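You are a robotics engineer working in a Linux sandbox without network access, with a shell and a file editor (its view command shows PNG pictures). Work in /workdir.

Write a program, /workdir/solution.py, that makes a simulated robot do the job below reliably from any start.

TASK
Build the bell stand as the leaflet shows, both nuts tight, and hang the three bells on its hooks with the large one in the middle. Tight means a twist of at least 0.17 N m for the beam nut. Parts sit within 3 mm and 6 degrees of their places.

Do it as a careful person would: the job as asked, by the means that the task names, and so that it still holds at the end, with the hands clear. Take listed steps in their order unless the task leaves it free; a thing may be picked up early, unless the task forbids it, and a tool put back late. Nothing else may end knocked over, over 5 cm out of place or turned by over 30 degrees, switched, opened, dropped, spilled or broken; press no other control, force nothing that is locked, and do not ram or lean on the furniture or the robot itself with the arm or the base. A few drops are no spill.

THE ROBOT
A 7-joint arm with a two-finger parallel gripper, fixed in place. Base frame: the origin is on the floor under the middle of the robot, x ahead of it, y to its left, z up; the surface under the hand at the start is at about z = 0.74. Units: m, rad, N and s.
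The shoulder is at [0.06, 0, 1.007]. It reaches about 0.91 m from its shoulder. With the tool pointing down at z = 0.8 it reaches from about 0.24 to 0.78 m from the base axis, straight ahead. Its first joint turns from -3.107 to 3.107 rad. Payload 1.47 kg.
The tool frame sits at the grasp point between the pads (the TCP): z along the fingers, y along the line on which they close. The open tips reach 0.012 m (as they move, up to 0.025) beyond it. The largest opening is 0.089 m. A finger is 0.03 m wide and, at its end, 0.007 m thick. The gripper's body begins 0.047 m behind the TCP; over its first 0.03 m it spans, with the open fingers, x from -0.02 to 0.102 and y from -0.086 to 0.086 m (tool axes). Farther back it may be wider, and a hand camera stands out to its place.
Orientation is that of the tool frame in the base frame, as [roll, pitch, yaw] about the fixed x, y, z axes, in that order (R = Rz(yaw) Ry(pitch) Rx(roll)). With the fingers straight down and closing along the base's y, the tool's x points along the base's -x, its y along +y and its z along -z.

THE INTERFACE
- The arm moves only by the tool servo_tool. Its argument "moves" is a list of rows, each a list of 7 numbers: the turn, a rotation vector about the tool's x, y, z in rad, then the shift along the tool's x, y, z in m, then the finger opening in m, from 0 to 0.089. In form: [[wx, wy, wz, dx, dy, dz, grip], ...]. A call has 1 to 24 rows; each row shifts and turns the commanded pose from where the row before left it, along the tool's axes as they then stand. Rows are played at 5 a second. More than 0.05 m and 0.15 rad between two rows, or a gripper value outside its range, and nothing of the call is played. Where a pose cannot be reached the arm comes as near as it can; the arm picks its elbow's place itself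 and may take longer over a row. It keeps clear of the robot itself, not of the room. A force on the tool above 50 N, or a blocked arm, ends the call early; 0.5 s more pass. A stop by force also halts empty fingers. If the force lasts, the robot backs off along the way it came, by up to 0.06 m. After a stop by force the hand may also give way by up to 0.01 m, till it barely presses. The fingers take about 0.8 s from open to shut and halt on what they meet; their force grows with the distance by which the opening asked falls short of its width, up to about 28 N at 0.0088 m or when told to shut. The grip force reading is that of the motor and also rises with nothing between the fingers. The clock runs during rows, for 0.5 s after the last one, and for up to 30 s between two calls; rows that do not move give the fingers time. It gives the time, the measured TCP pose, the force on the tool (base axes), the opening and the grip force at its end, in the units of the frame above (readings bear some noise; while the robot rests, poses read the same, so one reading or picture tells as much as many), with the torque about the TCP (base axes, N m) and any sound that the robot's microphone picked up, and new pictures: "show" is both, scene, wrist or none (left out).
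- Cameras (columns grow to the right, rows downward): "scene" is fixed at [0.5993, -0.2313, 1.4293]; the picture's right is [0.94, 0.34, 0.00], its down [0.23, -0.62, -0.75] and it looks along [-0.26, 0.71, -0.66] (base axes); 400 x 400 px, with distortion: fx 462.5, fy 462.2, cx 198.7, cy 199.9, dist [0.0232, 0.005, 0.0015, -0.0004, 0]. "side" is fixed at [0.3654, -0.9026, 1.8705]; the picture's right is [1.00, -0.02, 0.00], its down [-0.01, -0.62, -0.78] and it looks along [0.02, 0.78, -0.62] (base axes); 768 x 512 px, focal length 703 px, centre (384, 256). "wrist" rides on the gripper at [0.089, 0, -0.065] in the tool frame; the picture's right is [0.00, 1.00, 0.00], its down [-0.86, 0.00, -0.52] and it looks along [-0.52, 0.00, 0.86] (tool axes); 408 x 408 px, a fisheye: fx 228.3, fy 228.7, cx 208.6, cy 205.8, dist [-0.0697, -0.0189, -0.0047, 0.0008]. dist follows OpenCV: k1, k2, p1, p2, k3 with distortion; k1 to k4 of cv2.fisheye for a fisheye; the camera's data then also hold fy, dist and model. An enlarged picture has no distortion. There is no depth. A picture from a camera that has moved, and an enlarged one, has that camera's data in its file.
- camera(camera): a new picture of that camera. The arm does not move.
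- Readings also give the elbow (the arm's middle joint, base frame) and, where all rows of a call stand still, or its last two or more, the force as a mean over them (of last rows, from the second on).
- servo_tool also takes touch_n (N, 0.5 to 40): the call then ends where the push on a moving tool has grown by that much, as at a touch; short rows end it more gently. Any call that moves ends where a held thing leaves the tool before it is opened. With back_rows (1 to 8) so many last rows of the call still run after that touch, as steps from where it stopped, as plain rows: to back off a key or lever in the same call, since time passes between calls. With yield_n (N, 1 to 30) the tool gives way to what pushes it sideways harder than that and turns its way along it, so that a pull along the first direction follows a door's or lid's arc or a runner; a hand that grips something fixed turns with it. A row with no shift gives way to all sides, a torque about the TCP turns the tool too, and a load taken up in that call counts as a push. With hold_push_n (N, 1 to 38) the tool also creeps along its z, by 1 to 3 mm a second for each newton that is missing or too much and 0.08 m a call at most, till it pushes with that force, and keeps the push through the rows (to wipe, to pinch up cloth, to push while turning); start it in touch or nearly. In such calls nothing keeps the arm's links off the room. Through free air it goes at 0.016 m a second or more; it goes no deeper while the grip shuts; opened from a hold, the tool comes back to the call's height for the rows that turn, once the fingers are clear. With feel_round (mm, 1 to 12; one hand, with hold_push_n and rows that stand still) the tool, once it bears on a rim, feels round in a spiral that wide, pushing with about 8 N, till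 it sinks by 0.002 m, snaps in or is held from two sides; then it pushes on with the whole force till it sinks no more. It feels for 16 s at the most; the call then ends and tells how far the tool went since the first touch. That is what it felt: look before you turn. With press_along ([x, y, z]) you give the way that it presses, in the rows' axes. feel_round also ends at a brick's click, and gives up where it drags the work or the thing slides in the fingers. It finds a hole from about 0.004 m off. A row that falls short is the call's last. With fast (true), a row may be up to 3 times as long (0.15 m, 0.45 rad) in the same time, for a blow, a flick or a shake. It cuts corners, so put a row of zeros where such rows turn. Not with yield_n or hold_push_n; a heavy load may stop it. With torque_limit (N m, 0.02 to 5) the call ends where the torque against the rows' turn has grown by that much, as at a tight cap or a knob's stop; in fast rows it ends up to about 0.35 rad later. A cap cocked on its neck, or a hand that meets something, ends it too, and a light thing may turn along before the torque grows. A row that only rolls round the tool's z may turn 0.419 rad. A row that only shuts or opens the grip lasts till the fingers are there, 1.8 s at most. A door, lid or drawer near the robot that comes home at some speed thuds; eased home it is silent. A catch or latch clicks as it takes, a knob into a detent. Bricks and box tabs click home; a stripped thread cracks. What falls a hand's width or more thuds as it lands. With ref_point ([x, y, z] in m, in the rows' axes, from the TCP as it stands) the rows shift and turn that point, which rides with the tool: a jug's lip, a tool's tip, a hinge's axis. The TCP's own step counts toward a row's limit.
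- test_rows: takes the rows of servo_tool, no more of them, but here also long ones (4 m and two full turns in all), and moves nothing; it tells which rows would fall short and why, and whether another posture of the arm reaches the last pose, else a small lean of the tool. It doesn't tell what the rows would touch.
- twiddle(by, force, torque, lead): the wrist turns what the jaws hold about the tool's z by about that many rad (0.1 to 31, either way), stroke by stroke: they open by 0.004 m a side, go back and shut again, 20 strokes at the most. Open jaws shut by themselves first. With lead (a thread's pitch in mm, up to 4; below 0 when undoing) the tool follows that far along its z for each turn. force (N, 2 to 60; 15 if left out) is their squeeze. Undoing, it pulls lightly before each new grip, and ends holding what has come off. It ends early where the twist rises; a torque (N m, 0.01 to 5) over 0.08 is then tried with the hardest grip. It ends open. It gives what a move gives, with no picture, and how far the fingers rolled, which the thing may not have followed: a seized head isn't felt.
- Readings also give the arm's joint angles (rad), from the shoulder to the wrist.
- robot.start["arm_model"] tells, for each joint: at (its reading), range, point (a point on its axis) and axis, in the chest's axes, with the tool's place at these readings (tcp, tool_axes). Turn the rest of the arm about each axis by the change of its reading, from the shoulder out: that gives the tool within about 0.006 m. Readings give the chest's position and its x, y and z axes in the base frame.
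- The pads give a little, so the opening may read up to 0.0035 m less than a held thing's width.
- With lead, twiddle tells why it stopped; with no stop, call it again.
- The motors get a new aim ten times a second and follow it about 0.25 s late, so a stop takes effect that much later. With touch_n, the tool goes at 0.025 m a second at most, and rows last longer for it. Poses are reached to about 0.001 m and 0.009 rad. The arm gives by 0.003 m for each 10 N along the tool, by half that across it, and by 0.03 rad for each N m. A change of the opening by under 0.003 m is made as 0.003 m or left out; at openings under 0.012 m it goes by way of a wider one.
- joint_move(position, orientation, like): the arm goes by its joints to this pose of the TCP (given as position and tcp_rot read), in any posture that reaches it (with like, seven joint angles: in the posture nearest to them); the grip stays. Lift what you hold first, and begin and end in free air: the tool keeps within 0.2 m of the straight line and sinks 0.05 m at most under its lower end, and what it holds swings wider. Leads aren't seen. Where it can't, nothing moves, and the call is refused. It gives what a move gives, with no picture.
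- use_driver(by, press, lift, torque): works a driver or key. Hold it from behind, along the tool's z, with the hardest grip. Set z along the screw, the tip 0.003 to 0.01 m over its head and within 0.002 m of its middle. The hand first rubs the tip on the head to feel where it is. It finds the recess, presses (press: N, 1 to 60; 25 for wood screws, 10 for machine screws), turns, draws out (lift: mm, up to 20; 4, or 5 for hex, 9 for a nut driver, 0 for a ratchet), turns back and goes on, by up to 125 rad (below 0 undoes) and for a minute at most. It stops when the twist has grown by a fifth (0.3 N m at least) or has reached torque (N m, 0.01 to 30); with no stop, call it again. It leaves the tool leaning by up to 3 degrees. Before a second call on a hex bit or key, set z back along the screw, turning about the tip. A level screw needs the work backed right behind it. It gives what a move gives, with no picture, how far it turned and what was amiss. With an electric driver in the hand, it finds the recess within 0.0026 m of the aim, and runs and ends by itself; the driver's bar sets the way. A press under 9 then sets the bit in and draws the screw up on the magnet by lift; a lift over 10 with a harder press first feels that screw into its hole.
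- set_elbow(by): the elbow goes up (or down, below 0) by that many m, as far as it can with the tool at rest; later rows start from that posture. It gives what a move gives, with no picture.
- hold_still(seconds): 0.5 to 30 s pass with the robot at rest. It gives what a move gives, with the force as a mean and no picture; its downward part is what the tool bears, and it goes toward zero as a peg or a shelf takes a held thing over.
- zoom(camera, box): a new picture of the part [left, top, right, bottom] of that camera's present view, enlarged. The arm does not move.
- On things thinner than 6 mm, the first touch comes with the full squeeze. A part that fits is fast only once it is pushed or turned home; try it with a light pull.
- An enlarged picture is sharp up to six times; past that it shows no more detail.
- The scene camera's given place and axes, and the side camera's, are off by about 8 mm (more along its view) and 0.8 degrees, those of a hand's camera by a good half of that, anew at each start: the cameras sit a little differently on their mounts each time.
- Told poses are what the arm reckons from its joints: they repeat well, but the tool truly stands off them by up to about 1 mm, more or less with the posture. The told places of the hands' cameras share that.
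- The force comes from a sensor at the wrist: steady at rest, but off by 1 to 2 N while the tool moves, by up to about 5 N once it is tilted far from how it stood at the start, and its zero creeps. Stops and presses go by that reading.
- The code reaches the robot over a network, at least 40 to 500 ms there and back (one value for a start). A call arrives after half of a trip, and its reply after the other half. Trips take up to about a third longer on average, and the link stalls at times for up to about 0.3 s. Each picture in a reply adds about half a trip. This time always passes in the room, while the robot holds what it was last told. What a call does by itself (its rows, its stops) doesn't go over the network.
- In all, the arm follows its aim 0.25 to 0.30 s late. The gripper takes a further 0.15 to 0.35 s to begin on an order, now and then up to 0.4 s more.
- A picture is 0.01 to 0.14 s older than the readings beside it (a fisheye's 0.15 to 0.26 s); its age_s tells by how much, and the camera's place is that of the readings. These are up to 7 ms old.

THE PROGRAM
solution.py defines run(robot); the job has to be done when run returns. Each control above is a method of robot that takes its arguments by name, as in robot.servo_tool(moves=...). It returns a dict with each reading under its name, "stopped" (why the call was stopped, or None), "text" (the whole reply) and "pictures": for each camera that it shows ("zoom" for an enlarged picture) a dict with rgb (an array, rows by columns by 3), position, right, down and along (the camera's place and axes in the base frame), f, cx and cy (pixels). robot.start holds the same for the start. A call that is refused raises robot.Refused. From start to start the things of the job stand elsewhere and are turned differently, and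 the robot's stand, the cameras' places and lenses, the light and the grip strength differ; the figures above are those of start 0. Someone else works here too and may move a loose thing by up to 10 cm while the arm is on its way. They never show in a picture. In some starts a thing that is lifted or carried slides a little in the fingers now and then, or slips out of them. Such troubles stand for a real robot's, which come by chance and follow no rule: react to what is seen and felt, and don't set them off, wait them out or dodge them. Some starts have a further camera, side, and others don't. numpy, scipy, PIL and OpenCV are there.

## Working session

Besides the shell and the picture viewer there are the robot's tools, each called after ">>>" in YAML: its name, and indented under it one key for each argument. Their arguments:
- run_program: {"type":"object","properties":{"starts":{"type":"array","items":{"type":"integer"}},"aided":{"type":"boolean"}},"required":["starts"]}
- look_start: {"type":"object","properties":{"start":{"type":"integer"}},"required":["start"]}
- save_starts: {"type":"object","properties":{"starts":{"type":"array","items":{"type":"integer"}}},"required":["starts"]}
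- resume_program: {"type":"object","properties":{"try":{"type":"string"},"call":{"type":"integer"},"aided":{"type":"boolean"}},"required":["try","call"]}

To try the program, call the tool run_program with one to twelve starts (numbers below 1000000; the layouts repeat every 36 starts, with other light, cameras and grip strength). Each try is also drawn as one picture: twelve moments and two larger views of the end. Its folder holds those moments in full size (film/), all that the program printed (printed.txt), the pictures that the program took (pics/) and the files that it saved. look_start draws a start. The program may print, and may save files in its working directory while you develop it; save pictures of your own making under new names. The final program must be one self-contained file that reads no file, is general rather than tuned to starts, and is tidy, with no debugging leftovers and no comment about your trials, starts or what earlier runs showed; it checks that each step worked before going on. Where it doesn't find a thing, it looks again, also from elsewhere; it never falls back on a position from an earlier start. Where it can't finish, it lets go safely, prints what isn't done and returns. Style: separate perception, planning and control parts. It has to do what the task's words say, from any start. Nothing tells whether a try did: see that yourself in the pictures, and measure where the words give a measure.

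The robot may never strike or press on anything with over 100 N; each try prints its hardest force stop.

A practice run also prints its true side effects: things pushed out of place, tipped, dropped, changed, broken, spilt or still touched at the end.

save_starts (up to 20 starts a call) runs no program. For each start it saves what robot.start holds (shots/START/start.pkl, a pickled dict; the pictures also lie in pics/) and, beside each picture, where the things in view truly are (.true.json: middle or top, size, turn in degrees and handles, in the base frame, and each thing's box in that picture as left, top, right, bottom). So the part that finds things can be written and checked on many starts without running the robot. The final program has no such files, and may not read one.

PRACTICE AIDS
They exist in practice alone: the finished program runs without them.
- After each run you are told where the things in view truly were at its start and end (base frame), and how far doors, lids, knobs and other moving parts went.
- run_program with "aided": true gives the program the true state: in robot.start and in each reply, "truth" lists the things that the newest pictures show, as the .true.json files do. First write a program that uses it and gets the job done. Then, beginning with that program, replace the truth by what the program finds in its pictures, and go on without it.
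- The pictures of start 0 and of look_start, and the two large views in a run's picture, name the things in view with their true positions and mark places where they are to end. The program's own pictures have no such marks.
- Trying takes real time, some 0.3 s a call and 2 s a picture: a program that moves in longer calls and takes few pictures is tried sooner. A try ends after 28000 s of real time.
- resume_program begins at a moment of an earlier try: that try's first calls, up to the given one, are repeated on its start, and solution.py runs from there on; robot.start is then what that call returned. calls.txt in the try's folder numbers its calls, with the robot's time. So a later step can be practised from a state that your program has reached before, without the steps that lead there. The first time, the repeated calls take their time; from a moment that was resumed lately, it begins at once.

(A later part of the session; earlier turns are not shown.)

```bash
cd /workdir && cat src/10_head.py src/20_models.py
```

```text
"""Build the brass bell stand and hang its three bells.

The program has five parts:
  models      the shapes of the parts, the leaflet and the hand
  perception  finds the parts in the hand camera's pictures and calibrates that camera
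  planning    chooses grasps, places and paths that are in reach and clear
  control     moves the arm and the fingers
  job         the leaflet's steps, each checked before the next one begins

Poses are 4 x 4 matrices in the base frame. Units are m, rad and N unless marked as mm.
"""
import functools
import itertools
from collections import namedtuple

import cv2
import numpy as np
from scipy.optimize import least_squares
from scipy.spatial import ConvexHull, cKDTree
from scipy.spatial.transform import Rotation

MM = 1e-3
DEG = np.pi / 180
X, Y, Z = np.eye(3)


class Trouble(Exception):
    """A step did not work out; it may be tried again."""


def frame(rotation=None, origin=(0, 0, 0)):
    pose = np.eye(4)
    if rotation is not None:
        pose[:3, :3] = rotation
    pose[:3, 3] = origin
    return pose


def shift(offset):
    return frame(None, offset)


def spin(rotvec, about=(0, 0, 0)):
    """The turn by a rotation vector about a point."""
    rotation = Rotation.from_rotvec(rotvec).as_matrix()
    return frame(rotation, about - rotation @ about)


def inverse(pose):
    return frame(pose[:3, :3].T, -pose[:3, :3].T @ pose[:3, 3])


def apply(pose, points):
    return np.asarray(points) @ pose[:3, :3].T + pose[:3, 3]


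def unit(vector):
    return vector / np.linalg.norm(vector)


def heading(angle):
    return np.array([np.cos(angle), np.sin(angle), 0.0])


def azimuth(vector):
    return np.arctan2(vector[1], vector[0])


def wrap(angle):
    return (angle + np.pi) % (2 * np.pi) - np.pi


def angle_between(a, b):
    return np.arctan2(np.linalg.norm(np.cross(a, b)), a @ b)


def turn_between(a, b):
    """The rotation vector, in base axes, that turns pose a's axes into pose b's."""
    return Rotation.from_matrix(b[:3, :3] @ a[:3, :3].T).as_rotvec()


def tipped(pose, tip):
    """A pose turned about its origin till its z is so far from the vertical."""
    hinge = unit(np.cross(Z, pose[:3, 2]) + 1e-9 * X)
    return spin((tip - angle_between(Z, pose[:3, 2])) * hinge, pose[:3, 3]) @ pose


def near(a, b, distance, angle):
    return (np.linalg.norm(b[:3, 3] - a[:3, 3]) < distance
            and np.linalg.norm(turn_between(a, b)) < angle)


def blend(a, b, share):
    """The pose so far along the straight way from a to b."""
    origin = a[:3, 3]
    return shift(share * (b[:3, 3] - origin)) @ spin(share * turn_between(a, b), origin) @ a


def straight_way(stops, pace, turn):
    """Poses on straight ways from stop to stop, no more than pace and turn apart."""
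    yield stops[0]
    for a, b in zip(stops, stops[1:]):
        count = int(max(np.linalg.norm(b[:3, 3] - a[:3, 3]) / pace,
                        np.linalg.norm(turn_between(a, b)) / turn)) + 1
        for k in range(1, count + 1):
            yield blend(a, b, k / count)


def hand_pose(point, bearing, lean=0.0):
    """The tool at a point, fingers down, its x on a bearing, the fingers then leant toward that."""
    ahead = heading(bearing)
    return frame(np.column_stack([ahead, np.cross(-Z, ahead), -Z]), point) @ spin(lean * Y)
# ======================================================================================
# Models
# ======================================================================================

ROD_OFFSET, ROD_TOP, PLATE_TOP, BLOCK_TOP = 95 * MM, 146 * MM, 12 * MM, 24 * MM
PILLAR_HEIGHT, BEAM_HEIGHT = 104 * MM, 10 * MM
HOOK_SPACING = 55 * MM
THREAD, PITCH = 6.3 * MM, 1 * MM  # how far a nut runs down its rod, and how far in a turn
RING_RADIUS, WIRE_RADIUS = 10.9 * MM, 2 * MM
RING_HEIGHT = {"small bell": 47.3 * MM, "large bell": 57.9 * MM}
BELLS = tuple(RING_HEIGHT)
KIT = {"base": 1, "pillar": 2, "beam": 1, "nut": 2, "small bell": 2, "large bell": 1}


def lathe(profile, x=0.0, sides=32):
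    """Convex slices of a turned part with a (radius, height) profile."""
    a = np.linspace(0, 2 * np.pi, sides, endpoint=False)
    rings = [np.column_stack([x + r * np.cos(a), r * np.sin(a), np.full(sides, z)])
             for r, z in profile]
    return [np.vstack(pair) for pair in zip(rings, rings[1:])]


def slab(half_x, half_y, corner, bottom, top, x=0.0):
    """A flat bar with rounded corners."""
    a = np.linspace(0, np.pi / 2, 6)
    arc = np.column_stack([half_x - corner * (1 - np.cos(a)), half_y - corner * (1 - np.sin(a))])
    rim = np.vstack([arc * signs for signs in itertools.product((1, -1), repeat=2)]) + (x, 0)
    return [np.vstack([np.column_stack([rim, np.full(len(rim), z)]) for z in (bottom, top)])]


def wire(path, side, closed=False):
    """Round wire along a path that lies square to the direction side."""
    path = np.array(path, float)
    along = np.roll(path, -1, 0) - np.roll(path, 1, 0) if closed else np.gradient(path, axis=0)
    a = np.linspace(0, 2 * np.pi, 14, endpoint=False)[:, None]
    rings = [p + WIRE_RADIUS / MM * (np.cos(a) * side + np.sin(a) * np.cross(unit(d), side))
             for p, d in zip(path, along)]
    return [np.vstack(pair) for pair in zip(rings, rings[1:] + (rings[:1] if closed else []))]


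def ball(centre, radius, count=60):
    k = np.arange(count) + 0.5
    z, a = 1 - 2 * k / count, k * np.pi * (3 - 5 ** 0.5)
    r = np.sqrt(1 - z * z)
    return [centre + radius * np.column_stack([r * np.cos(a), r * np.sin(a), z])]


def crest(outline):
    """A piece of the beam's crest with an (x, z) outline."""
    return [np.array([(x, y, z) for x, z in outline for y in (-2.1, 2.1)])]


def base_pieces():
    """Of the plate only the top is modelled: its dark sides do not show against the table."""
    pieces = slab(118, 39, 10, PLATE_TOP / MM - 0.2, PLATE_TOP / MM)
    pieces += lathe([(28, 12), (28, 13.5), (4, 20)])
    for x in (-ROD_OFFSET / MM, ROD_OFFSET / MM):
        pieces += slab(14, 14, 0.5, PLATE_TOP / MM, BLOCK_TOP / MM, x)
        pieces += lathe([(2.9, z) for z in np.linspace(24, 144.5, 5)] + [(1.8, 146)], x, 16)
    return pieces


def beam_pieces():
    pieces = [piece for x in (-73, 0, 73) for piece in slab(37, 8.9, 6.2, 0, 9.7, x)]
    pieces += slab(80, 8.9, 0.1, 0, 9.7) + crest([(-7.2, 34.3), (7.2, 34.3), (0, 43.9)])
    a = np.linspace(0, np.pi, 13)
    for x, z, r in [(0, 21, 15), (22, 12.9, 11), (38, 12.5, 8.3), (49.7, 11.5, 6.7)]:
        for centre in {x, -x}:
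            arc = list(zip(centre + r * np.cos(a), z + r * np.sin(a)))
            pieces += crest(arc + [(centre - r, 9.7), (centre + r, 9.7)])
    hook = [(-9, 6.5), (-23.2, 2.9), (-31, 2.8), (-35.7, 5.7), (-38.5, 7.9)]
    for x in (-HOOK_SPACING / MM, 0, HOOK_SPACING / MM):
        pieces += wire([(x, y, z) for y, z in hook], X) + ball(np.array([x, *hook[-1]]), 2.7)
    return pieces


def bell_pieces(profile, kind):
    a = np.linspace(0, 2 * np.pi, 24, endpoint=False)
    ring = RING_RADIUS * np.column_stack([np.cos(a), 0 * a, np.sin(a)]) + RING_HEIGHT[kind] * Z
    return lathe(profile) + wire(ring / MM, Y, closed=True)


def surface_points(pieces, spacing=3.5 * MM):
    """Evenly spread points on a set of convex pieces."""
    points = []
    for piece in pieces:
        triangles = piece[ConvexHull(piece).simplices]
        steps = np.ceil(np.linalg.norm(np.ptp(triangles, axis=1), axis=1) / spacing).astype(int)
        for n in np.unique(steps):
            mix = np.array([(i, j, n - i - j) for i in range(n + 1) for j in range(n + 1 - i)]) / n
            points.append((mix @ triangles[steps == n]).reshape(-1, 3))
    points = np.vstack(points)
    outermost_first = points[np.argsort(-np.linalg.norm(points - points.mean(0), axis=1))]
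    cells = np.round(outermost_first / spacing).astype(int)
    return outermost_first[np.unique(cells, axis=0, return_index=True)[1]]


class Shape:
    """A part as a union of convex pieces (in mm), with z up when it stands.

    rests lists the ways it can lie on a table: (tip angle about y, roll about its own z
    before that, the turn about the vertical after which it looks the same, search step).
    Below the height skirt it has sides that are left out of the pieces.
    """

    def __init__(self, pieces, rests, skirt=-1.0, points=None):
        self.pieces, self.skirt = pieces, skirt
        self.vertices = np.vstack(pieces) * MM
        ends = np.cumsum([0] + [len(piece) for piece in pieces])
        self.spans = list(zip(ends, ends[1:]))
        self.points = surface_points([piece * MM for piece in pieces]) if points is None else points
        self.centre = (self.vertices.min(0) + self.vertices.max(0)) / 2
        self.turned = rests[0][2] == 1
        self.rests = []
        for tip, roll, period, step in rests:
            pose = spin(tip * DEG * Y) @ spin(roll * DEG * Z)
            drop = apply(pose, self.vertices)[:, 2].min() if tip else 0.0
            pose = shift(-apply(pose, self.centre) * (1, 1, 0) - drop * Z) @ pose
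            self.rests += [spin(a * DEG * Z) @ pose for a in range(0, period, step)]


BELL_RESTS = [(0, 0, 180, 15), (106, 90, 360, 15), (102, 45, 360, 15), (102, -45, 360, 15),
              (99, 0, 360, 15)]
SHAPES = {
    "base": Shape(base_pieces(), [(0, 0, 180, 4)], PLATE_TOP + 0.1 * MM),
    "beam": Shape(beam_pieces(), [(0, 0, 360, 4)]),
    "pillar": Shape(lathe([(13.5, 0), (13.5, 5), (9, 9), (9.5, 11), (6.8, 15), (10.4, 24),
                           (10.4, 54), (6.7, 84.5), (8.9, 90), (6.4, 93.3), (9.5, 99.6),
                           (9.5, 104)]), [(0, 0, 1, 1), (92.3, 0, 360, 8)]),
    "nut": Shape(lathe([(9, 0), (9, 3), (12.5, 5.3), (12.3, 17), (8.9, 20.4), (4.3, 23.9),
                        (4.8, 28.3), (0.5, 34)]), [(0, 0, 1, 1), (92, 0, 360, 12)]),
    "small bell": Shape(bell_pieces([(20, 0), (20, 3), (16, 6.5), (13.2, 26.3), (11.6, 31),
                                     (10.3, 32.8), (5, 35.5)], "small bell"), BELL_RESTS),
    "large bell": Shape(bell_pieces([(26, 0), (26, 3), (21.3, 8.5), (17.2, 34.1), (14.9, 41),
                                     (13, 43.2), (6, 46.1)], "large bell"), BELL_RESTS),
}


class Part:
    """One thing of the kit: loose, held, or in its seat on the stand."""

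    def __init__(self, kind, pose, shape=None, members=None):
        self.kind, self.pose, self.shape = kind, pose, shape or SHAPES[kind]
        self.members = members or [self]
        self.seat, self.tight = None, False

    @property
    def centre(self):
        return apply(self.pose, self.shape.centre)

    @property
    def points(self):
        return apply(self.pose, self.shape.points)

    @property
    def upright(self):
        return self.pose[2, 2] > np.cos(20 * DEG)

    @property
    def bottom(self):
        """The height at which it rests."""
        level = self.pose[2, 2] > np.cos(2 * DEG)
        return self.pose[2, 3] if level else apply(self.pose, self.shape.vertices)[:, 2].min()


class Solid:
    """A convex body, as the planes of its faces."""

    def __init__(self, corners):
        planes = np.unique(ConvexHull(corners).equations.round(6), axis=0)
        self.normals, self.offsets = planes[:, :3], planes[:, 3]

    def distance(self, points):
        """A lower bound of each point's distance from the body."""
        return (points @ self.normals.T + self.offsets).max(-1)

    def hides(self, eye, points):
        """Whether the body is in the line of sight from the eye to each point."""
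        start, rate = self.normals @ eye + self.offsets, (points - eye) @ self.normals.T
        with np.errstate(divide="ignore", invalid="ignore"):
            crossing = -start / rate
        enter = np.where(rate < 0, crossing, 0).max(1).clip(0)
        leave = np.where(rate >= 0, crossing, 1).min(1).clip(None, 1)
        return enter < leave


LEAFLET_WIDTH, LEAFLET_DEPTH, LEAFLET_HEIGHT, LEAFLET_LEAN = 0.42, 0.193, 0.265, 0.14


def leaflet_solid(pose, margin=0.0):
    """The propped-up leaflet. Its frame is at the middle of its front edge, x toward the back."""
    side = [(-margin, 0), (LEAFLET_LEAN - margin, LEAFLET_HEIGHT + margin),
            (LEAFLET_DEPTH + margin, LEAFLET_HEIGHT + margin), (LEAFLET_DEPTH + margin, 0)]
    half = LEAFLET_WIDTH / 2 + margin
    return Solid(apply(pose, [(x, y, z) for x, z in side for y in (-half, half)]))


OPEN = 0.089


def fingertip(opening):
    """How far the fingers reach beyond the TCP; their links swing as they close."""
    return np.sqrt(0.055 ** 2 - (0.0355 - (OPEN - opening) / 2) ** 2) - 0.030


def hand_boxes(opening):
    """Boxes round the hand in the tool frame, as (box, low or high corner, axis)."""
    tip, y = fingertip(opening) / MM, opening / 2 / MM
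    finger = [[(-15, y, tip - 37), (15, y + 7, tip)],
              [(-15, y + 2, tip - 37), (15, y + 12.5, tip - 10)],
              [(-16, y + 3, tip - 50), (16, y + 22, tip - 32)],
              [(-16, y + 3, tip - 68), (16, y + 36, tip - 46)],
              [(-8, 30, -88), (8, min(y + 50, 87), tip - 55)]]
    other = [[(x0, -y1, z0), (x1, -y0, z1)] for (x0, y0, z0), (x1, y1, z1) in finger]
    body = [[(-25, -52, -85), (25, 52, -47)], [(-38, -52, -155), (38, 52, -85)],
            [(-56, -18, -120), (-30, 18, -68)]]
    camera = [[(30, -7, -125), (75, 7, -80)], [(64, -18, -98), (112, 18, -50)]]
    return np.array(finger + other + body + camera) * MM


def box_corners(boxes):
    return np.stack([boxes[:, pick, (0, 1, 2)] for pick in itertools.product((0, 1), repeat=3)], 1)


@functools.lru_cache(None)
def hand_points(opening):
    """Points over the hand, with the corners of the fingertips first."""
    corners = box_corners(hand_boxes(opening))
    return np.vstack([corners[0], corners[5], *corners, surface_points(corners, 15 * MM)])


Seat = namedtuple("Seat", "name kind x")
STEPS = [[Seat("first pillar", "pillar", -ROD_OFFSET), Seat("second pillar", "pillar", ROD_OFFSET)],
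         [Seat("beam", "beam", 0.0)],
         [Seat("first nut", "nut", -ROD_OFFSET), Seat("second nut", "nut", ROD_OFFSET)],
         [Seat("large bell", "large bell", 0.0), Seat("first small bell", "small bell", -HOOK_SPACING),
          Seat("second small bell", "small bell", HOOK_SPACING)]]
SEAT_HEIGHT = {"pillar": BLOCK_TOP, "beam": BLOCK_TOP + PILLAR_HEIGHT,
               "nut": BLOCK_TOP + PILLAR_HEIGHT + BEAM_HEIGHT}
RING_PATH = np.array([(0, -88, 8), (0, -37, 8), (0, -27, 3), (0, -27, -3.5)]) * MM  # beam's frame


class Scene:
    """What is known of the table and of the things on it and in the hand."""

    def __init__(self):
        self.table = 0.74
        self.leaflet = self.wall = None  # their poses
        self.ground = None  # a Solid over that part of the table where things have stood
        self.parts = []
        self.held = self.grip = None  # the part in the hand, and its pose in the tool frame

    def first(self, kind):
        return next((part for part in self.parts if part.kind == kind), None)

    def in_seat(self, seat):
        return next((part for part in self.parts if part.seat == seat), None)

    def stand(self):
        return [part for part in self.parts if part.seat or part.kind == "base"]

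    def loose(self):
        return [part for part in self.parts if part not in self.stand() and part is not self.held]

    def missing(self):
        return [kind for kind in KIT if sum(part.kind == kind for part in self.parts) < KIT[kind]]

    def open_seats(self):
        """The empty seats of the first step that is not done."""
        steps = ([seat for seat in step if not self.in_seat(seat)] for step in STEPS)
        return next((seats for seats in steps if seats), [])

    def slack_nuts(self):
        return [part for part in self.stand() if part.kind == "nut" and not part.tight]

    def undone(self):
        return ([f"tightening the {nut.seat.name}" for nut in self.slack_nuts()]
                + [f"the {seat.name}" for seat in itertools.chain(*STEPS) if not self.in_seat(seat)])

    def whole_stand(self):
        """The base and all that is built on it, as one part."""
        base, members = self.first("base"), self.stand()
        placed = [(inverse(base.pose) @ part.pose, part.shape) for part in members]
        pieces = [apply(pose, piece * MM) / MM for pose, shape in placed for piece in shape.pieces]
        points = np.vstack([apply(pose, shape.points) for pose, shape in placed])
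        return Part("base", base.pose, Shape(pieces, [(0, 0, 360, 4)], base.shape.skirt, points), members)

    def move_base(self, pose):
        """Set the base's pose; what is built on it goes along."""
        change = pose @ inverse(self.first("base").pose)
        for part in self.stand():
            part.pose = change @ part.pose

    def mark_ground(self):
        corners = [(x, y * LEAFLET_WIDTH / 2, 0) for x in (0, LEAFLET_DEPTH) for y in (-1, 1)]
        points = np.vstack([apply(self.leaflet, corners)] + [part.points for part in self.parts])
        self.ground = Solid(np.vstack([points * (1, 1, 0), points * (1, 1, 0) + 2 * Z]))

    def seat_pose(self, seat):
        """A part's pose in a seat, but for any turn about its own z."""
        if seat.kind in BELLS:
            ring = RING_PATH[-1] + seat.x * X
            return self.first("beam").pose @ shift(ring - RING_HEIGHT[seat.kind] * Z)
        return self.first("base").pose @ shift([seat.x, 0, SEAT_HEIGHT[seat.kind]])

    def way_in(self, seat):
        """The offsets from a seat through which its part comes in, from free air on."""
        if seat.kind in BELLS:
            return (RING_PATH - RING_PATH[-1]) @ self.first("beam").pose[:3, :3].T
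        return np.outer([ROD_TOP - SEAT_HEIGHT[seat.kind] + 12 * MM, 0], Z)
```

```bash
cd /workdir && cat src/30_perception.py
```

```text
# ======================================================================================
# Perception
# ======================================================================================

WIDE_FOCAL, WIDE_SIZE, WIDE_CENTRE = 228.0, (640, 480), np.array([320.0, 280.0])

Match = namedtuple("Match", "view points pixels normals weights offsets backed tolerance")
Prior = namedtuple("Prior", "pose sigmas axes pivot")


def picture_pose(picture):
    axes = np.column_stack([picture["right"], picture["down"], picture["along"]])
    return frame(Rotation.from_matrix(axes).as_matrix(), picture["position"])


class HandCamera:
    """The fisheye on the hand: its told mount and what calibration adds to that."""

    def __init__(self, start):
        self.lens = start["pictures"]["wrist"]
        axes = Rotation.from_matrix(np.array(start["arm_model"]["tool_axes"]).T).as_matrix()
        self.told_mount = inverse(frame(axes, start["position"])) @ picture_pose(self.lens)
        self.error = np.zeros(7)  # shift, turn and relative focal length
        self.tint = None
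        grid = np.stack(np.meshgrid(*map(np.arange, WIDE_SIZE)), -1)
        self.wide_map = self.raw_pixels((grid - WIDE_CENTRE) / WIDE_FOCAL).astype(np.float32)
        size = np.array(self.lens["rgb"].shape[1::-1])
        self.wide_valid = (((self.wide_map > 2) & (self.wide_map < size - 3)).all(-1)
                           & (np.linalg.norm(self.wide_map - size / 2, axis=-1) < 0.51 * size[0]))

    @property
    def mount(self):
        return self.told_mount @ shift(self.error[:3]) @ spin(self.error[3:6])

    def raw_pixels(self, slopes):
        """Where lines of sight (x / z, y / z) fall in the fisheye's own picture."""
        lens = self.lens
        radius = np.linalg.norm(slopes, axis=-1, keepdims=True) + 1e-9
        theta = np.arctan(radius)
        bent = theta * (1 + sum(k * theta ** (2 * i + 2) for i, k in enumerate(lens["dist"])))
        return slopes / radius * bent * (lens["f"], lens["fy"]) + (lens["cx"] - .5, lens["cy"] - .5)

    def zoom_box(self, tool, points):
        """The box of the fisheye's picture that holds the points, or None if they are outside."""
        local = apply(inverse(tool @ self.mount), points)
        local = local[local[:, 2] > 0.45 * np.linalg.norm(local, axis=1)]
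        if not len(local):
            return None
        pixels = self.raw_pixels(local[:, :2] / local[:, 2:])
        middle, half = (pixels.min(0) + pixels.max(0)) / 2, np.ptp(pixels, axis=0) / 2
        half = np.maximum(half + 4, 28)
        size = self.lens["rgb"].shape[1::-1]
        low, high = np.clip(middle - half, 8, size), np.clip(middle + half, 0, np.array(size) - 8)
        return [int(v) for v in (*low, *high)] if (high - low > 15).all() else None


class View:
    """One picture of the hand camera, without distortion, with a map of how brassy it is."""

    def __init__(self, picture, camera, opening):
        self.camera, self.opening = camera, opening
        self.tool = picture_pose(picture) @ inverse(camera.told_mount)
        rgb = np.asarray(picture["rgb"], np.float32)
        if picture.get("model") == "fisheye":
            rgb = cv2.remap(rgb, camera.wide_map, None, cv2.INTER_LINEAR)
            self.told_focal, self.centre, valid = WIDE_FOCAL, WIDE_CENTRE, camera.wide_valid
        else:
            rgb = cv2.GaussianBlur(rgb, (0, 0), 0.8)
            self.told_focal = picture["f"]
            self.centre = np.array([picture["cx"], picture["cy"]]) - 0.5
            valid = np.ones(rgb.shape[:2], bool)
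        self.size, self.valid = np.array(rgb.shape[1::-1]), valid
        self.free = valid & ~self.cover(self.behind_hand, 3 * MM)
        light = rgb.mean(2)
        usable = self.free if self.free.mean() > 0.05 else valid
        self.light = light / max(np.percentile(light[usable], 30), 10)
        yellow = (rgb[..., 1] - rgb[..., 2]) / (rgb[..., 1] + rgb[..., 2] + 20)
        self.tint = np.median(yellow[usable & (self.light < 1.1)])
        self.yellow = yellow - (self.tint if camera.tint is None else camera.tint)
        brass = np.maximum(np.clip((self.yellow - 0.03) / 0.08, 0, 1),
                           0.8 * np.clip((self.light - 1.8) / 0.6, 0, 1))
        self.image = np.dstack([rgb, brass]).astype(np.float32)
        self.glaring = (light > 200) | (self.light > 2.6)

    @property
    def pose(self):
        return self.tool @ self.camera.mount

    @property
    def focal(self):
        return self.told_focal * (1 + self.camera.error[6])

    def project(self, points):
        """Pixels and depths of points."""
        local = apply(inverse(self.pose), points)
        depth = local[..., 2]
        return self.focal * local[..., :2] / np.maximum(depth, 5 * MM)[..., None] + self.centre, depth

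    def rays(self, pixels):
        slopes = (np.asarray(pixels) - self.centre) / self.focal
        return np.concatenate([slopes, np.ones_like(slopes[..., :1])], -1) @ self.pose[:3, :3].T

    def hit(self, pixel, height):
        """Where a pixel's line of sight meets a level plane, 3 m away at most."""
        eye, ray = self.pose[:3, 3], self.rays(pixel)
        return eye + ray * min((height - eye[2]) / min(ray[2], -1e-3), 3)

    def sample(self, image, pixels, outside=0):
        """An image's values at the nearest pixels."""
        cells = np.round(pixels).astype(int)
        inside = ((cells >= 0) & (cells < self.size)).all(-1)
        cells = np.clip(cells, 0, self.size - 1)
        return np.where(inside, image[cells[..., 1], cells[..., 0]], outside)

    def behind_hand(self, points, margin=0.0):
        """Whether the fingers or the palm hide each point."""
        eye = self.camera.mount[:3, 3]
        way = apply(inverse(self.tool), points) - eye
        way[np.abs(way) < 1e-9] = 1e-9
        boxes = hand_boxes(self.opening)[:-2] + margin * np.array([[-1], [1]])
        crossing = (boxes - eye) / way[:, None, None]
        enter, leave = crossing.min(2).max(2), crossing.max(2).min(2)
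        return ((enter < leave) & (enter < 1) & (leave > 0)).any(1)

    def cover(self, hides, *args):
        """The mask of the pixels where hides(points) holds for points far away."""
        grid = np.stack(np.meshgrid(*(np.arange(2, n + 2, 5) for n in self.size)), -1)
        hidden = hides(self.pose[:3, 3] + 2 * self.rays(grid.reshape(-1, 2)), *args)
        hidden = hidden.reshape(grid.shape[:2]).astype(np.float32)
        return cv2.resize(hidden, tuple(int(n) for n in self.size)) > 0.2


def paint(canvas, pixels, spans, values=None):
    """Fill the convex pieces of a projected shape."""
    fixed = np.round(np.clip(pixels, -4000, 4000) * 16).astype(np.int32)
    for k, (a, b) in enumerate(spans):
        value = 1 if values is None else float(values[k])
        cv2.fillConvexPoly(canvas, cv2.convexHull(fixed[a:b]), value, shift=4)
    return canvas


class Scenery:
    """What else shows in a view: the depth of other parts, the hand and the leaflet."""

    def __init__(self, view, scene, without=None):
        self.view, self.scene, self.leaflet = view, scene, leaflet_solid(scene.leaflet, 2 * MM)
        self.depth = np.full(view.size[::-1], 9.0, np.float32)
        for part in (part for part in scene.parts if not without or part not in without.members):
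            pixels, depth = view.project(apply(part.pose, part.shape.vertices))
            if depth.min() < 0.02 or (pixels.max(0) < 0).any() or (pixels.min(0) > view.size).any():
                continue
            pieces = sorted(((depth[a:b].mean(), (a, b)) for a, b in part.shape.spans), reverse=True)
            depths, spans = zip(*pieces)
            self.depth = np.minimum(self.depth, paint(np.full_like(self.depth, 9), pixels, spans, depths))
        self.depth = cv2.erode(self.depth, np.ones((5, 5)))

    def test(self, points):
        """For each point, whether it is in sight, and whether something bright is behind it."""
        view = self.view
        pixels, depth = view.project(points)
        other = view.sample(self.depth, pixels, 9)
        seen = view.sample(view.valid, pixels, False) & (depth > 0.02) & (other > depth + 0.02)
        seen &= ((pixels > 3) & (pixels < view.size - 4)).all(1) & ~view.behind_hand(points, 0.7 * MM)
        eye = view.pose[:3, 3]
        seen &= ~self.leaflet.hides(eye, points)
        return seen, (other < 8) | self.off_table(eye + 10 * (points - eye))

    def off_table(self, points):
        """Whether the line of sight to each far point ends on the leaflet or the wall."""
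        eye, wall = self.view.pose[:3, 3], inverse(self.scene.wall)[0]
        way = points - eye
        ground = eye + way * ((self.scene.table - eye[2]) / np.minimum(way[:, 2:], -1e-3))
        return self.leaflet.hides(eye, points) | (ground @ wall[:3] + wall[3] > -3 * MM)

    def open_ground(self):
        """The mask of the pixels that show neither the hand, the leaflet, the wall nor a known part."""
        behind = cv2.dilate(self.view.cover(self.off_table).astype(np.uint8), np.ones((5, 5)))
        return self.view.free & (self.depth > 8) & (behind == 0)


def outline(view, shape, pose):
    """Points on a shape's outline in a view: in its own frame, as pixels, and their normals."""
    pixels, depth = view.project(apply(pose, shape.vertices))
    low = np.maximum(pixels.min(0), 0) - 4
    extent = np.minimum(pixels.max(0), view.size) + 4 - low
    if (extent < 9).any() or depth.min() < 0.01:
        return np.zeros((0, 3)), np.zeros((0, 2)), np.zeros((0, 2))
    mask = paint(np.zeros((2 * extent[::-1] + 1).astype(int), np.uint8), 2 * (pixels - low), shape.spans)
    spacing = np.clip(extent.max() / 70, 1.5, 4)
    starts, ends, shares = [], [], []
    for a, b in shape.spans:
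        hull = a + cv2.convexHull(pixels[a:b].astype(np.float32), returnPoints=False)[:, 0]
        after = np.roll(hull, -1)
        lengths = np.linalg.norm(pixels[after] - pixels[hull], axis=1)
        run = np.concatenate([[0], np.cumsum(lengths)])
        at = np.arange(spacing / 2, run[-1], spacing)
        k = np.searchsorted(run, at) - 1
        starts.append(hull[k])
        ends.append(after[k])
        shares.append((at - run[k]) / lengths[k])
    i, j, share = map(np.concatenate, (starts, ends, shares))
    along = pixels[j] - pixels[i]
    spots = pixels[i] + share[:, None] * along
    normals = along[:, ::-1] * (1, -1) / np.linalg.norm(along, axis=1, keepdims=True)
    keep = ((spots > 0) & (spots < view.size - 1)).all(1)
    for out in (0.9, 2.5):
        cells = np.clip(np.round(2 * (spots + out * normals - low)), 0, np.array(mask.shape[::-1]) - 1)
        keep &= mask[cells[:, 1].astype(int), cells[:, 0].astype(int)] == 0
    share = share * depth[i] / (share * depth[i] + (1 - share) * depth[j])
    points = shape.vertices[i] + share[:, None] * (shape.vertices[j] - shape.vertices[i])
    return points[keep], spots[keep], normals[keep]


def match_edges(scenery, shape, pose, reach):
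    """Look for the brass edge within reach pixels of each visible outline point."""
    view = scenery.view
    points, pixels, normals = outline(view, shape, pose)
    seen, backed = scenery.test(apply(pose, points))
    points, pixels, normals, backed = points[seen], pixels[seen], normals[seen], backed[seen]
    if not len(points):
        return Match(view, points, pixels, normals, np.zeros(0), np.zeros(0), backed, 0.0)
    below, depth = view.project(apply(pose, points - 5 * MM * Z))
    backed |= (points[:, 2] < shape.skirt) & (((below - pixels) * normals).sum(1) > 0.7)
    steps = np.arange(-np.ceil(reach) - 3, np.ceil(reach) + 3.01, 0.5)
    probes = (pixels[:, None] + steps[:, None] * normals[:, None]).astype(np.float32)
    values = cv2.remap(view.image, probes, None, cv2.INTER_LINEAR, borderMode=cv2.BORDER_REPLICATE)
    change = values[:, 8:-4, :3] - values[:, 4:-8, :3]
    contrast = np.sqrt((change ** 2).mean(2) + 4 * (change[..., 1] - change[..., 2]) ** 2)
    leaving = np.clip(values[:, :-12, 3] - values[:, 12:, 3], 0, 1)
    leaving[backed] = 0.5
    peak = np.zeros(contrast.shape, bool)
    peak[:, 1:-1] = (contrast[:, 1:-1] >= contrast[:, :-2]) & (contrast[:, 1:-1] > contrast[:, 2:])
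    strength = peak * contrast / (contrast + 15) * (0.05 + leaving)
    steps = steps[6:-6]
    best = (strength * np.exp(-0.5 * (steps / (0.7 * reach)) ** 2)).argmax(1).clip(1, len(steps) - 2)
    rows = np.arange(len(best))
    before, at, after = (contrast[rows, best + k] for k in (-1, 0, 1))
    bend = np.minimum(before - 2 * at + after, -1e-6)
    offsets = steps[best] + 0.5 * np.clip(0.5 * (before - after) / bend, -1, 1)
    return Match(view, points, pixels + offsets[:, None] * normals, normals,
                 strength[rows, best], offsets, backed, np.maximum(0.4 * MM * view.focal / depth, 1.3))


def displaced(prior, change):
    """The prior's pose, shifted and turned about its pivot along its axes."""
    return shift(prior.axes @ change[:3]) @ spin(prior.axes @ change[3:], prior.pivot) @ prior.pose


def resting_prior(shape, pose, slide=15 * MM, height=0.5 * MM):
    """A part on a level surface slides and turns freely; one on its side also rolls."""
    centre = apply(pose, shape.centre)
    if pose[2, 2] > 0.9:
        turn = 1e-4 if shape.turned else 0.3
        return Prior(pose, np.array([slide, slide, height, 0.002, 0.002, turn]), np.eye(3), centre)
    along = unit(pose[:3, 2] * (1, 1, 0))
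    axes = np.column_stack([along, np.cross(Z, along), Z])
    roll, pitch = (1e-4, 0.01) if shape.turned else (0.2, 0.04)
    return Prior(pose, np.array([slide, slide, height + 0.3 * MM, roll, pitch, 0.3]), axes, centre)


def held_priors(pose, tool):
    """A held part stays between the pads, but can slide along them and swing about the grip."""
    pads, sigmas = apply(tool, 0.01 * Z), np.array([5 * MM, 0.4 * MM, 5 * MM, 0.02, 0.15, 0.03])
    return [Prior(shift(-sag * Z) @ spin(swing * tool[:3, 1], pads) @ pose, sigmas, tool[:3, :3], pads)
            for sag, swing in [(0, 0), (0.01, 0), (0, 0.3), (0, -0.3), (0, 0.6), (0, -0.6)]]


def seated_priors(part, seat):
    """A part on a rod has little play, but a nut may be at any height; a bell swings on its hook."""
    if part.kind in BELLS:
        sigmas = np.array([0.5 * MM, 3 * MM, 0.7 * MM, 0.08, 0.08, 0.2])
        return [Prior(part.pose, sigmas, seat[:3, :3], apply(seat, (RING_HEIGHT[part.kind] + 9 * MM) * Z))]
    rise, turn = 3 * MM if part.kind == "nut" else 1 * MM, 1e-4 if part.shape.turned else 0.01
    sigmas = np.array([1 * MM, 1 * MM, rise, 0.005, 0.005, turn])
    poses = [part.pose] + [shift(k * THREAD * Z) @ seat for k in (0, 1) if part.kind == "nut"]
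    return [Prior(pose, sigmas, np.eye(3), apply(pose, part.shape.centre)) for pose in poses]


def fit_pose(sceneries, shape, prior, search):
    """Fit a shape's outline to the edges in some views, from up to search metres off.

    Returns the pose and the last edge matches.
    """
    change, pose = np.zeros(6), prior.pose
< truncated lines 286-349 >
...k], axis=1).max() * metres
            if radius < 0.3 and view.light[patch > 0].max() > 1.8 and yellow[patch > 0].mean() > 0.1:
                patches.append((area, point, radius))
    return [patch[1:] for patch in sorted(patches, key=lambda patch: -patch[0])]


def guess_poses(scenery, point, kinds, each=3):
    """For each kind, the resting poses whose silhouettes best cover the brass round a point."""
    view, table = scenery.view, scenery.scene.table
    pixel, depth = view.project(point)
    scale = min(1.0, depth / view.focal / (0.9 * MM))
    ground = scenery.open_ground.astype(np.float32)
    brass = view.image[..., 3] * ground * ((view.yellow > 0.03) | view.glaring)
    ground, brass = (cv2.resize(image.astype(np.float32), None, fx=scale, fy=scale,
                                interpolation=cv2.INTER_AREA) for image in (ground, brass))
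    count, labels = cv2.connectedComponents((cv2.dilate(brass, np.ones((3, 3))) > 0.5).astype(np.uint8))
    if count < 2:
        return []
    cells = np.argwhere(labels)
    nearness = np.exp(-((cells[:, ::-1] - pixel * scale) ** 2).sum(1) / (2 * 15 ** 2))
    brass = brass * (labels == np.bincount(labels[labels > 0], nearness + 1e-9).argmax())
    area, pad = brass.sum(), 40
    ground, brass = (np.pad(image, pad) for image in (ground, brass))
    guesses = []
    for kind in kinds:
        shape, scored = SHAPES[kind], []
        for rest in shape.rests:
            height = apply(rest, shape.points.mean(0))
            middle = view.hit(pixel, table + height[2])
            pose = shift(middle - height) @ rest
            pixels = view.project(apply(pose, shape.vertices))[0] * scale
            low = pixels.min(0) - 1
            size = (pixels.max(0) + 2 - low).astype(int)[::-1]
            if (size >= brass.shape).any():
                continue
            mask = paint(np.zeros(size, np.float32), pixels - low, shape.spans)
            if not 0.15 * area < mask.sum() < 2.5 * area:
                continue
            covered, visible = (cv2.matchTemplate(image, mask, cv2.TM_CCORR) for image in (brass, ground))
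            overlap = covered / (area + 2 * (visible - covered) + 0.3 * (mask.sum() - visible))
            _, score, _, corner = cv2.minMaxLoc(overlap)
            moved = view.hit(pixel + (np.array(corner) - pad - low) / scale, middle[2])
            scored.append((score, shift(moved - middle) @ pose))
        chosen = []
        for score, pose in sorted(scored, key=lambda entry: -entry[0]):
            if len(chosen) < each and all(np.linalg.norm(turn_between(pose, other)) > 28 * DEG
                                          for _, _, other in chosen):
                chosen.append((score, kind, pose))
        guesses += chosen
    return sorted(guesses, key=lambda guess: -guess[0])


def identify(scenery, point, kinds, height_error=0.7 * MM):
    """The part that best explains the brass round a point, or None."""
    guesses = guess_poses(scenery, point, kinds)
    best, best_merit = None, 0.0
    for overlap, kind, pose in guesses[:8]:
        if overlap < 0.55 * guesses[0][0]:
            break
        shape = SHAPES[kind]
        prior = resting_prior(shape, pose, height=height_error)
        pose, matches = fit_pose([scenery], shape, prior, 4 * MM + 2 * height_error)
        agreement, count = support(matches)
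        visible, brassy = brass_share(scenery, shape, pose)
        merit = agreement ** 2 * overlap
        if agreement > 0.74 and count > 25 and visible > 0.55 and brassy > 0.85 and merit > best_merit:
            best, best_merit = Part(kind, pose), merit
    return best


def calibrate(camera, sightings, table):
    """Fit the camera's mount, the table's height and the parts' poses to all sightings.

    A sighting is (part, edge match). Returns the table's height; the rest is set in place.
    """
    parts = list(dict.fromkeys(part for part, _ in sightings))
    priors = [resting_prior(part.shape, shift((table - part.bottom) * Z) @ part.pose, 0.03, 0.3 * MM)
              for part in parts]
    sigmas = np.concatenate([[8 * MM] * 3, [0.01] * 3, [0.003], [2 * MM]] + [p.sigmas for p in priors])

    def settle(scaled):
        values = scaled * sigmas
        camera.error = values[:7]
        for part, prior, change in zip(parts, priors, values[8:].reshape(-1, 6)):
            part.pose = shift(values[7] * Z) @ displaced(prior, change)
        return table + values[7]

    def misses(scaled):
        settle(scaled)
        rows = [scaled]
        for part, match in sightings:
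            pixels, depth = match.view.project(apply(part.pose, match.points))
            miss = ((pixels - match.pixels) * match.normals).sum(1) * depth / match.view.focal
            weights = match.weights / (1 + match.offsets ** 2)
            rows.append(miss / (0.15 * MM) * np.sqrt(6 * weights / max(weights.sum(), 20)))
        return np.concatenate(rows)

    return settle(least_squares(misses, np.zeros(len(sigmas)), method="lm").x)


def whiteness(views, points, leaflet=None):
    """How much lighter than the table some points look, from 0 to 1; 0.5 where they don't show."""
    total, seen = np.zeros((2, len(points)))
    for view in views:
        eye, (pixels, depth) = view.pose[:3, 3], view.project(points)
        weight = view.sample(view.free, pixels, False) * (depth > 0.1)
        weight = weight / np.maximum(np.linalg.norm(points - eye, axis=1), 0.1) ** 6
        if leaflet is not None:
            weight *= ~leaflet.hides(eye, points)
        total += weight * np.clip(view.sample(view.light, pixels) - 1.4, 0, 1)
        seen += weight
    return np.where(seen > 0, total / np.maximum(seen, 1e-6), 0.5).astype(np.float32)


def find_leaflet(views, table):
    """The leaflet's pose, from its bright front edge on the dark table, or None."""
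    cell, half = 4 * MM, 275
    axis = (np.arange(2 * half + 1) - half) * cell
    ground = np.dstack([*np.meshgrid(axis, axis), np.full((len(axis),) * 2, table)])
    white = whiteness(views, ground.reshape(-1, 3)).reshape(ground.shape[:2])
    width = int(round(LEAFLET_WIDTH / cell))
    end = width // 2
    best = (0.35, None)
    for bearing in np.arange(-180, 180, 1.0):
        turning = cv2.getRotationMatrix2D((half, half), bearing, 1)
        turned = cv2.warpAffine(white, turning, white.shape, borderValue=0.5)[:, half:]
        strip, spot = cv2.blur(turned, (3, width - 4)), cv2.blur(turned, (3, 5))
        behind, corner = np.roll(strip, -2, 1), np.roll(spot, -3, 1)
        edges = [behind - np.roll(strip, 2, 1)]
        edges += [np.roll(corner, side * (end - 3), 0) - np.roll(corner, side * (end + 3), 0)
                  for side in (-1, 1)]
        _, score, _, (x, y) = cv2.minMaxLoc(0.6 * np.minimum.reduce(edges) + 0.4 * edges[0])
        if score > best[0]:
            best = (score, spin(bearing * DEG * Z) @ shift([x * cell, (y - half) * cell, table]))
    return best[1]


def find_wall(views, leaflet):
    """A pose on the table's back edge, x into the wall; at the leaflet's back if none shows."""
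    depths, beside = np.arange(-8, 60) * 3 * MM + LEAFLET_DEPTH, np.arange(-0.6, 0.6, 0.01)
    grid = np.array(list(itertools.product(depths, beside[np.abs(beside) > 0.23], [0])))
    best = (0.1, leaflet @ shift(LEAFLET_DEPTH * X))
    for turn in np.arange(-4, 4.1, 0.5) * DEG:
        pose = leaflet @ spin(turn * Z)
        white = whiteness(views, apply(pose, grid), leaflet_solid(leaflet, 15 * MM))
        profile = white.reshape(len(depths), -1).mean(1)
        rise = profile[4:] - profile[:-4]
        if rise.max() > best[0]:
            best = (rise.max(), pose @ shift(depths[rise.argmax() + 2] * X))
    return best[1]


class Eyes:
    """Takes pictures with the hand camera and keeps the scene in step with them."""

    def __init__(self, robot, hand, scene):
        self.robot, self.hand, self.scene = robot, hand, scene
        self.camera = HandCamera(robot.start)

    def view(self, points=None, margin=0.0):
        """A new picture: the whole, or a close-up round some points (None if they are outside)."""
        self.hand.settle()
        if points is None:
            picture = self.robot.camera(camera="wrist")["pictures"]["wrist"]
        else:
            around = margin * np.vstack([np.eye(3), -np.eye(3)])
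            box = self.camera.zoom_box(self.hand.pose, (points[:, None] + around).reshape(-1, 3))
            if box is None:
                return None
            picture = self.robot.zoom(camera="wrist", box=box)["pictures"]["zoom"]
        view = View(picture, self.camera, self.hand.width)
        if self.scene.held:
            self.scene.held.pose = view.tool @ self.scene.grip
        return view

    def size_up(self, views):
        """Find the leaflet, the wall and, roughly, the base. Returns whether all were found."""
        scene = self.scene
        self.camera.tint = np.median([view.tint for view in views])
        scene.leaflet = find_leaflet(views, scene.table)
        if scene.leaflet is None:
            return False
        scene.wall = find_wall(views, scene.leaflet)
        patches = [(scenery, point, radius) for scenery in (Scenery(view, scene) for view in views)
                   for point, radius in brass_patches(scenery) if radius > 0.07]
        for scenery, point, _ in sorted(patches, key=lambda patch: patch[0].view.project(patch[1])[1]):
            base = identify(scenery, point, ["base"], 6 * MM)
            if base:
                scene.parts = [base]
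                return True
        return False

    def calibrate(self, views):
        """Fit the camera's mount to views of the base from different sides."""
        scene, base = self.scene, self.scene.first("base")
        for search, height in ((20 * MM, 8 * MM), (6 * MM, 2 * MM), (2 * MM, 0.5 * MM)):
            prior = resting_prior(base.shape, base.pose, height=height)
            fits = [fit_pose([Scenery(view, scene, base)], base.shape, prior, search)[1] for view in views]
            sightings = [(base, matches[0]) for matches in fits if support(matches)[0] > 0.7]
            if len(sightings) < 4:
                return False
            scene.table = calibrate(self.camera, sightings, scene.table)
        return True

    def scan(self):
        """Drop the loose parts that have left their places, and add those that have turned up."""
        scene, view = self.scene, self.view()
        confirmed = []
        for part in scene.loose():
            visible, brassy = brass_share(Scenery(view, scene, part), part.shape, part.pose)
            if visible > 0.4 and view.project(part.centre)[1] < 0.55:
                if brassy < 0.75:
                    scene.parts.remove(part)
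                else:
                    confirmed.append(part)
        tried = []
        while len(tried) < 12:
            patches = [(point, radius) for point, radius in brass_patches(Scenery(view, scene))
                       if all(np.linalg.norm(point - other) > 0.015 for other in tried)]
            kinds = set(scene.missing()) | {part.kind for part in scene.loose() if part not in confirmed}
            if not patches or not kinds:
                break
            point, radius = patches[0]
            tried.append(point)
            if not scene.missing() and np.linalg.norm(point - view.tool[:3, 3]) > 0.35:
                continue
            close = self.view(point[None], 1.3 * radius + 0.015)
            part = close and identify(Scenery(close, scene), point, sorted(kinds))
            if part and self.admit(part, confirmed):
                confirmed.append(part)

    def admit(self, part, confirmed):
        """Add a part to the scene, in place of one of its kind that may have been moved."""
        scene = self.scene
        if part.kind not in scene.missing():
            doubtful = [other for other in scene.loose() if other.kind == part.kind and other not in confirmed]
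            gone = min(doubtful, key=lambda other: np.linalg.norm(other.centre - part.centre))
            if np.linalg.norm(gone.centre - part.centre) > 0.16:
                return False
            scene.parts.remove(gone)
        scene.parts.append(part)
        return True

    def fit(self, part, priors_in, search):
        """The part's pose in a new close-up, or None if it does not show where it is expected.

        priors_in gives the likely poses for a view. Small changes are tried first, and a larger
        one has to fit clearly better.
        """
        view = self.view(part.points[::10], search + 4 * MM)
        if view is None:
            return None
        scenery = Scenery(view, self.scene, part)
        best, needed = None, 0.65
        priors = priors_in(view)
        for prior, reach in [(priors[0], 1.5 * MM), (priors[0], 5 * MM)] + [(p, search) for p in priors]:
            pose, matches = fit_pose([scenery], part.shape, prior, reach)
            agreement, count = support(matches)
            if agreement > needed and count > 20 and brass_share(scenery, part.shape, pose)[1] > 0.8:
                best, needed = pose, agreement + 0.05
            if needed > 0.93:
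                break
        return best

    def locate(self, part, search=6 * MM):
        """Measure where a part rests on the table. Returns whether it was found."""
        level = Part(part.kind, tipped(part.pose, 0) if part.upright else part.pose, part.shape)
        rest = shift((self.scene.table - level.bottom) * Z) @ level.pose
        pose = self.fit(part, lambda view: [resting_prior(part.shape, rest)], search)
        if pose is not None and part.kind == "base":
            self.scene.move_base(pose)
        if pose is not None:
            part.pose = pose
        return pose is not None

    def check_stand(self):
        """Measure where the stand is. Returns whether it was found."""
        return self.locate(self.scene.whole_stand())

    def check_seat(self, part):
        """Measure a part on the stand. Returns whether it sits as it should; a nut may be high."""
        seat = self.scene.seat_pose(part.seat)
        pose = self.fit(part, lambda view: seated_priors(part, seat), 4 * MM)
        if pose is None:
            return False
        miss = apply(pose, part.shape.centre * Z) - apply(seat, part.shape.centre * Z)
        if part.kind == "nut":
            miss[2] -= np.clip(miss[2], 0, THREAD)
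        if np.linalg.norm(miss) > 4 * MM:
            return False
        part.pose = seat if part.kind == "pillar" else pose
        return True

    def check_grip(self):
        """Measure how the held part lies in the hand. Returns whether it was found there."""
        scene, part = self.scene, self.scene.held
        self.hand.settle()
        part.pose = self.hand.pose @ scene.grip
        pose = self.fit(part, lambda view: held_priors(part.pose, view.tool), 10 * MM)
        if pose is not None:
            part.pose, scene.grip = pose, scene.grip @ inverse(part.pose) @ pose
        return pose is not None
```

```bash
cd /workdir && sed -n 282,352p src/30_perception.py
```

```text
    Returns the pose and the last edge matches.
    """
    change, pose = np.zeros(6), prior.pose
    scales = [s.view.focal / max(s.view.project(apply(pose, shape.centre))[1], 0.05) for s in sceneries]
    for stage in (1, 0.7, 0.5, 0.3, 0.2, 0.1, 0, 0):
        reaches = [np.clip(stage * search * scale, 3, 45) for scale in scales]
        matches = [match_edges(s, shape, pose, reach) for s, reach in zip(sceneries, reaches)]
        for _ in range(3):
            normal, pull = np.diag(prior.sigmas ** -2.0), change * prior.sigmas ** -2.0
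            for match, reach in zip(matches, reaches):
                view, points = match.view, apply(pose, match.points)
                pixels, depth = view.project(points)
                miss = ((pixels - match.pixels) * match.normals).sum(1)
                slope = np.column_stack([view.focal * match.normals,
                                         -((pixels - view.centre) * match.normals).sum(1)])
                slope = slope / depth[:, None] @ view.pose[:3, :3].T
                lever = points - prior.pivot - prior.axes @ change[:3]
                jacobian = np.hstack([slope @ prior.axes, np.cross(lever, slope) @ prior.axes])
                spread = reach / 3
                weights = 0.3 * match.weights / (spread ** 2 + miss ** 2)
                normal += jacobian.T @ (jacobian * weights[:, None])
                pull += jacobian.T @ (weights * miss)
            change = change - np.linalg.solve(normal, pull)
            pose = displaced(prior, change)
    return pose, matches


def support(matches):
    """The share of an outline that has an edge where it should, and how many points tell so."""
    agree = total = 0.0
    for match in matches:
        trust = np.where(match.backed, 0.3, 1.0)
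        agree += trust @ ((np.abs(match.offsets) < match.tolerance) & (match.weights > 0.08))
        total += trust.sum()
    return agree / max(total, 1.0), total


def brass_share(scenery, shape, pose):
    """How much of a shape is in sight, and how much of that looks like brass."""
    points = apply(pose, shape.points)
    seen = scenery.test(points)[0]
    if not seen.any():
        return 0.0, 0.0
    view = scenery.view
    brass = cv2.dilate(view.image[..., 3], np.ones((3, 3)))
    return seen.mean(), (view.sample(brass, view.project(points[seen])[0]) > 0.35).mean()


def brass_patches(scenery):
    """Brass on the dark table that no known part explains, as (point, radius), largest first."""
    view, table = scenery.view, scenery.scene.table
    ground = scenery.open_ground & (cv2.erode(scenery.depth, np.ones((5, 5))) > 8)
    yellow = (view.yellow > 0.085) & ground
    brass = cv2.morphologyEx((yellow | (view.glaring & ground)).astype(np.uint8),
                             cv2.MORPH_CLOSE, np.ones((5, 5)))
    count, labels, stats, centres = cv2.connectedComponentsWithStats(brass)
    patches = []
    for k in range(1, count):
        point = view.hit(centres[k], table + 0.02)
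        metres = view.project(point)[1] / view.focal
        area = stats[k, cv2.CC_STAT_AREA] * metres ** 2
        if area < 150 * MM ** 2 or np.linalg.norm(point[:2]) > 1.05 or metres > 2.3 * MM:
            continue
        patch = (labels == k).astype(np.uint8)
        rim = (cv2.dilate(patch, np.ones((9, 9))) > cv2.dilate(patch, np.ones((5, 5)))) & ground
        if rim.any() and (view.light[rim] < 1.6).mean() > 0.5:
            radius = np.linalg.norm(np.argwhere(patch)[:, ::-1] - centres[k], axis=1).max() * metres
            if radius < 0.3 and view.light[patch > 0].max() > 1.8 and yellow[patch > 0].mean() > 0.1:
                patches.append((area, point, radius))
    return [patch[1:] for patch in sorted(patches, key=lambda patch: -patch[0])]
```

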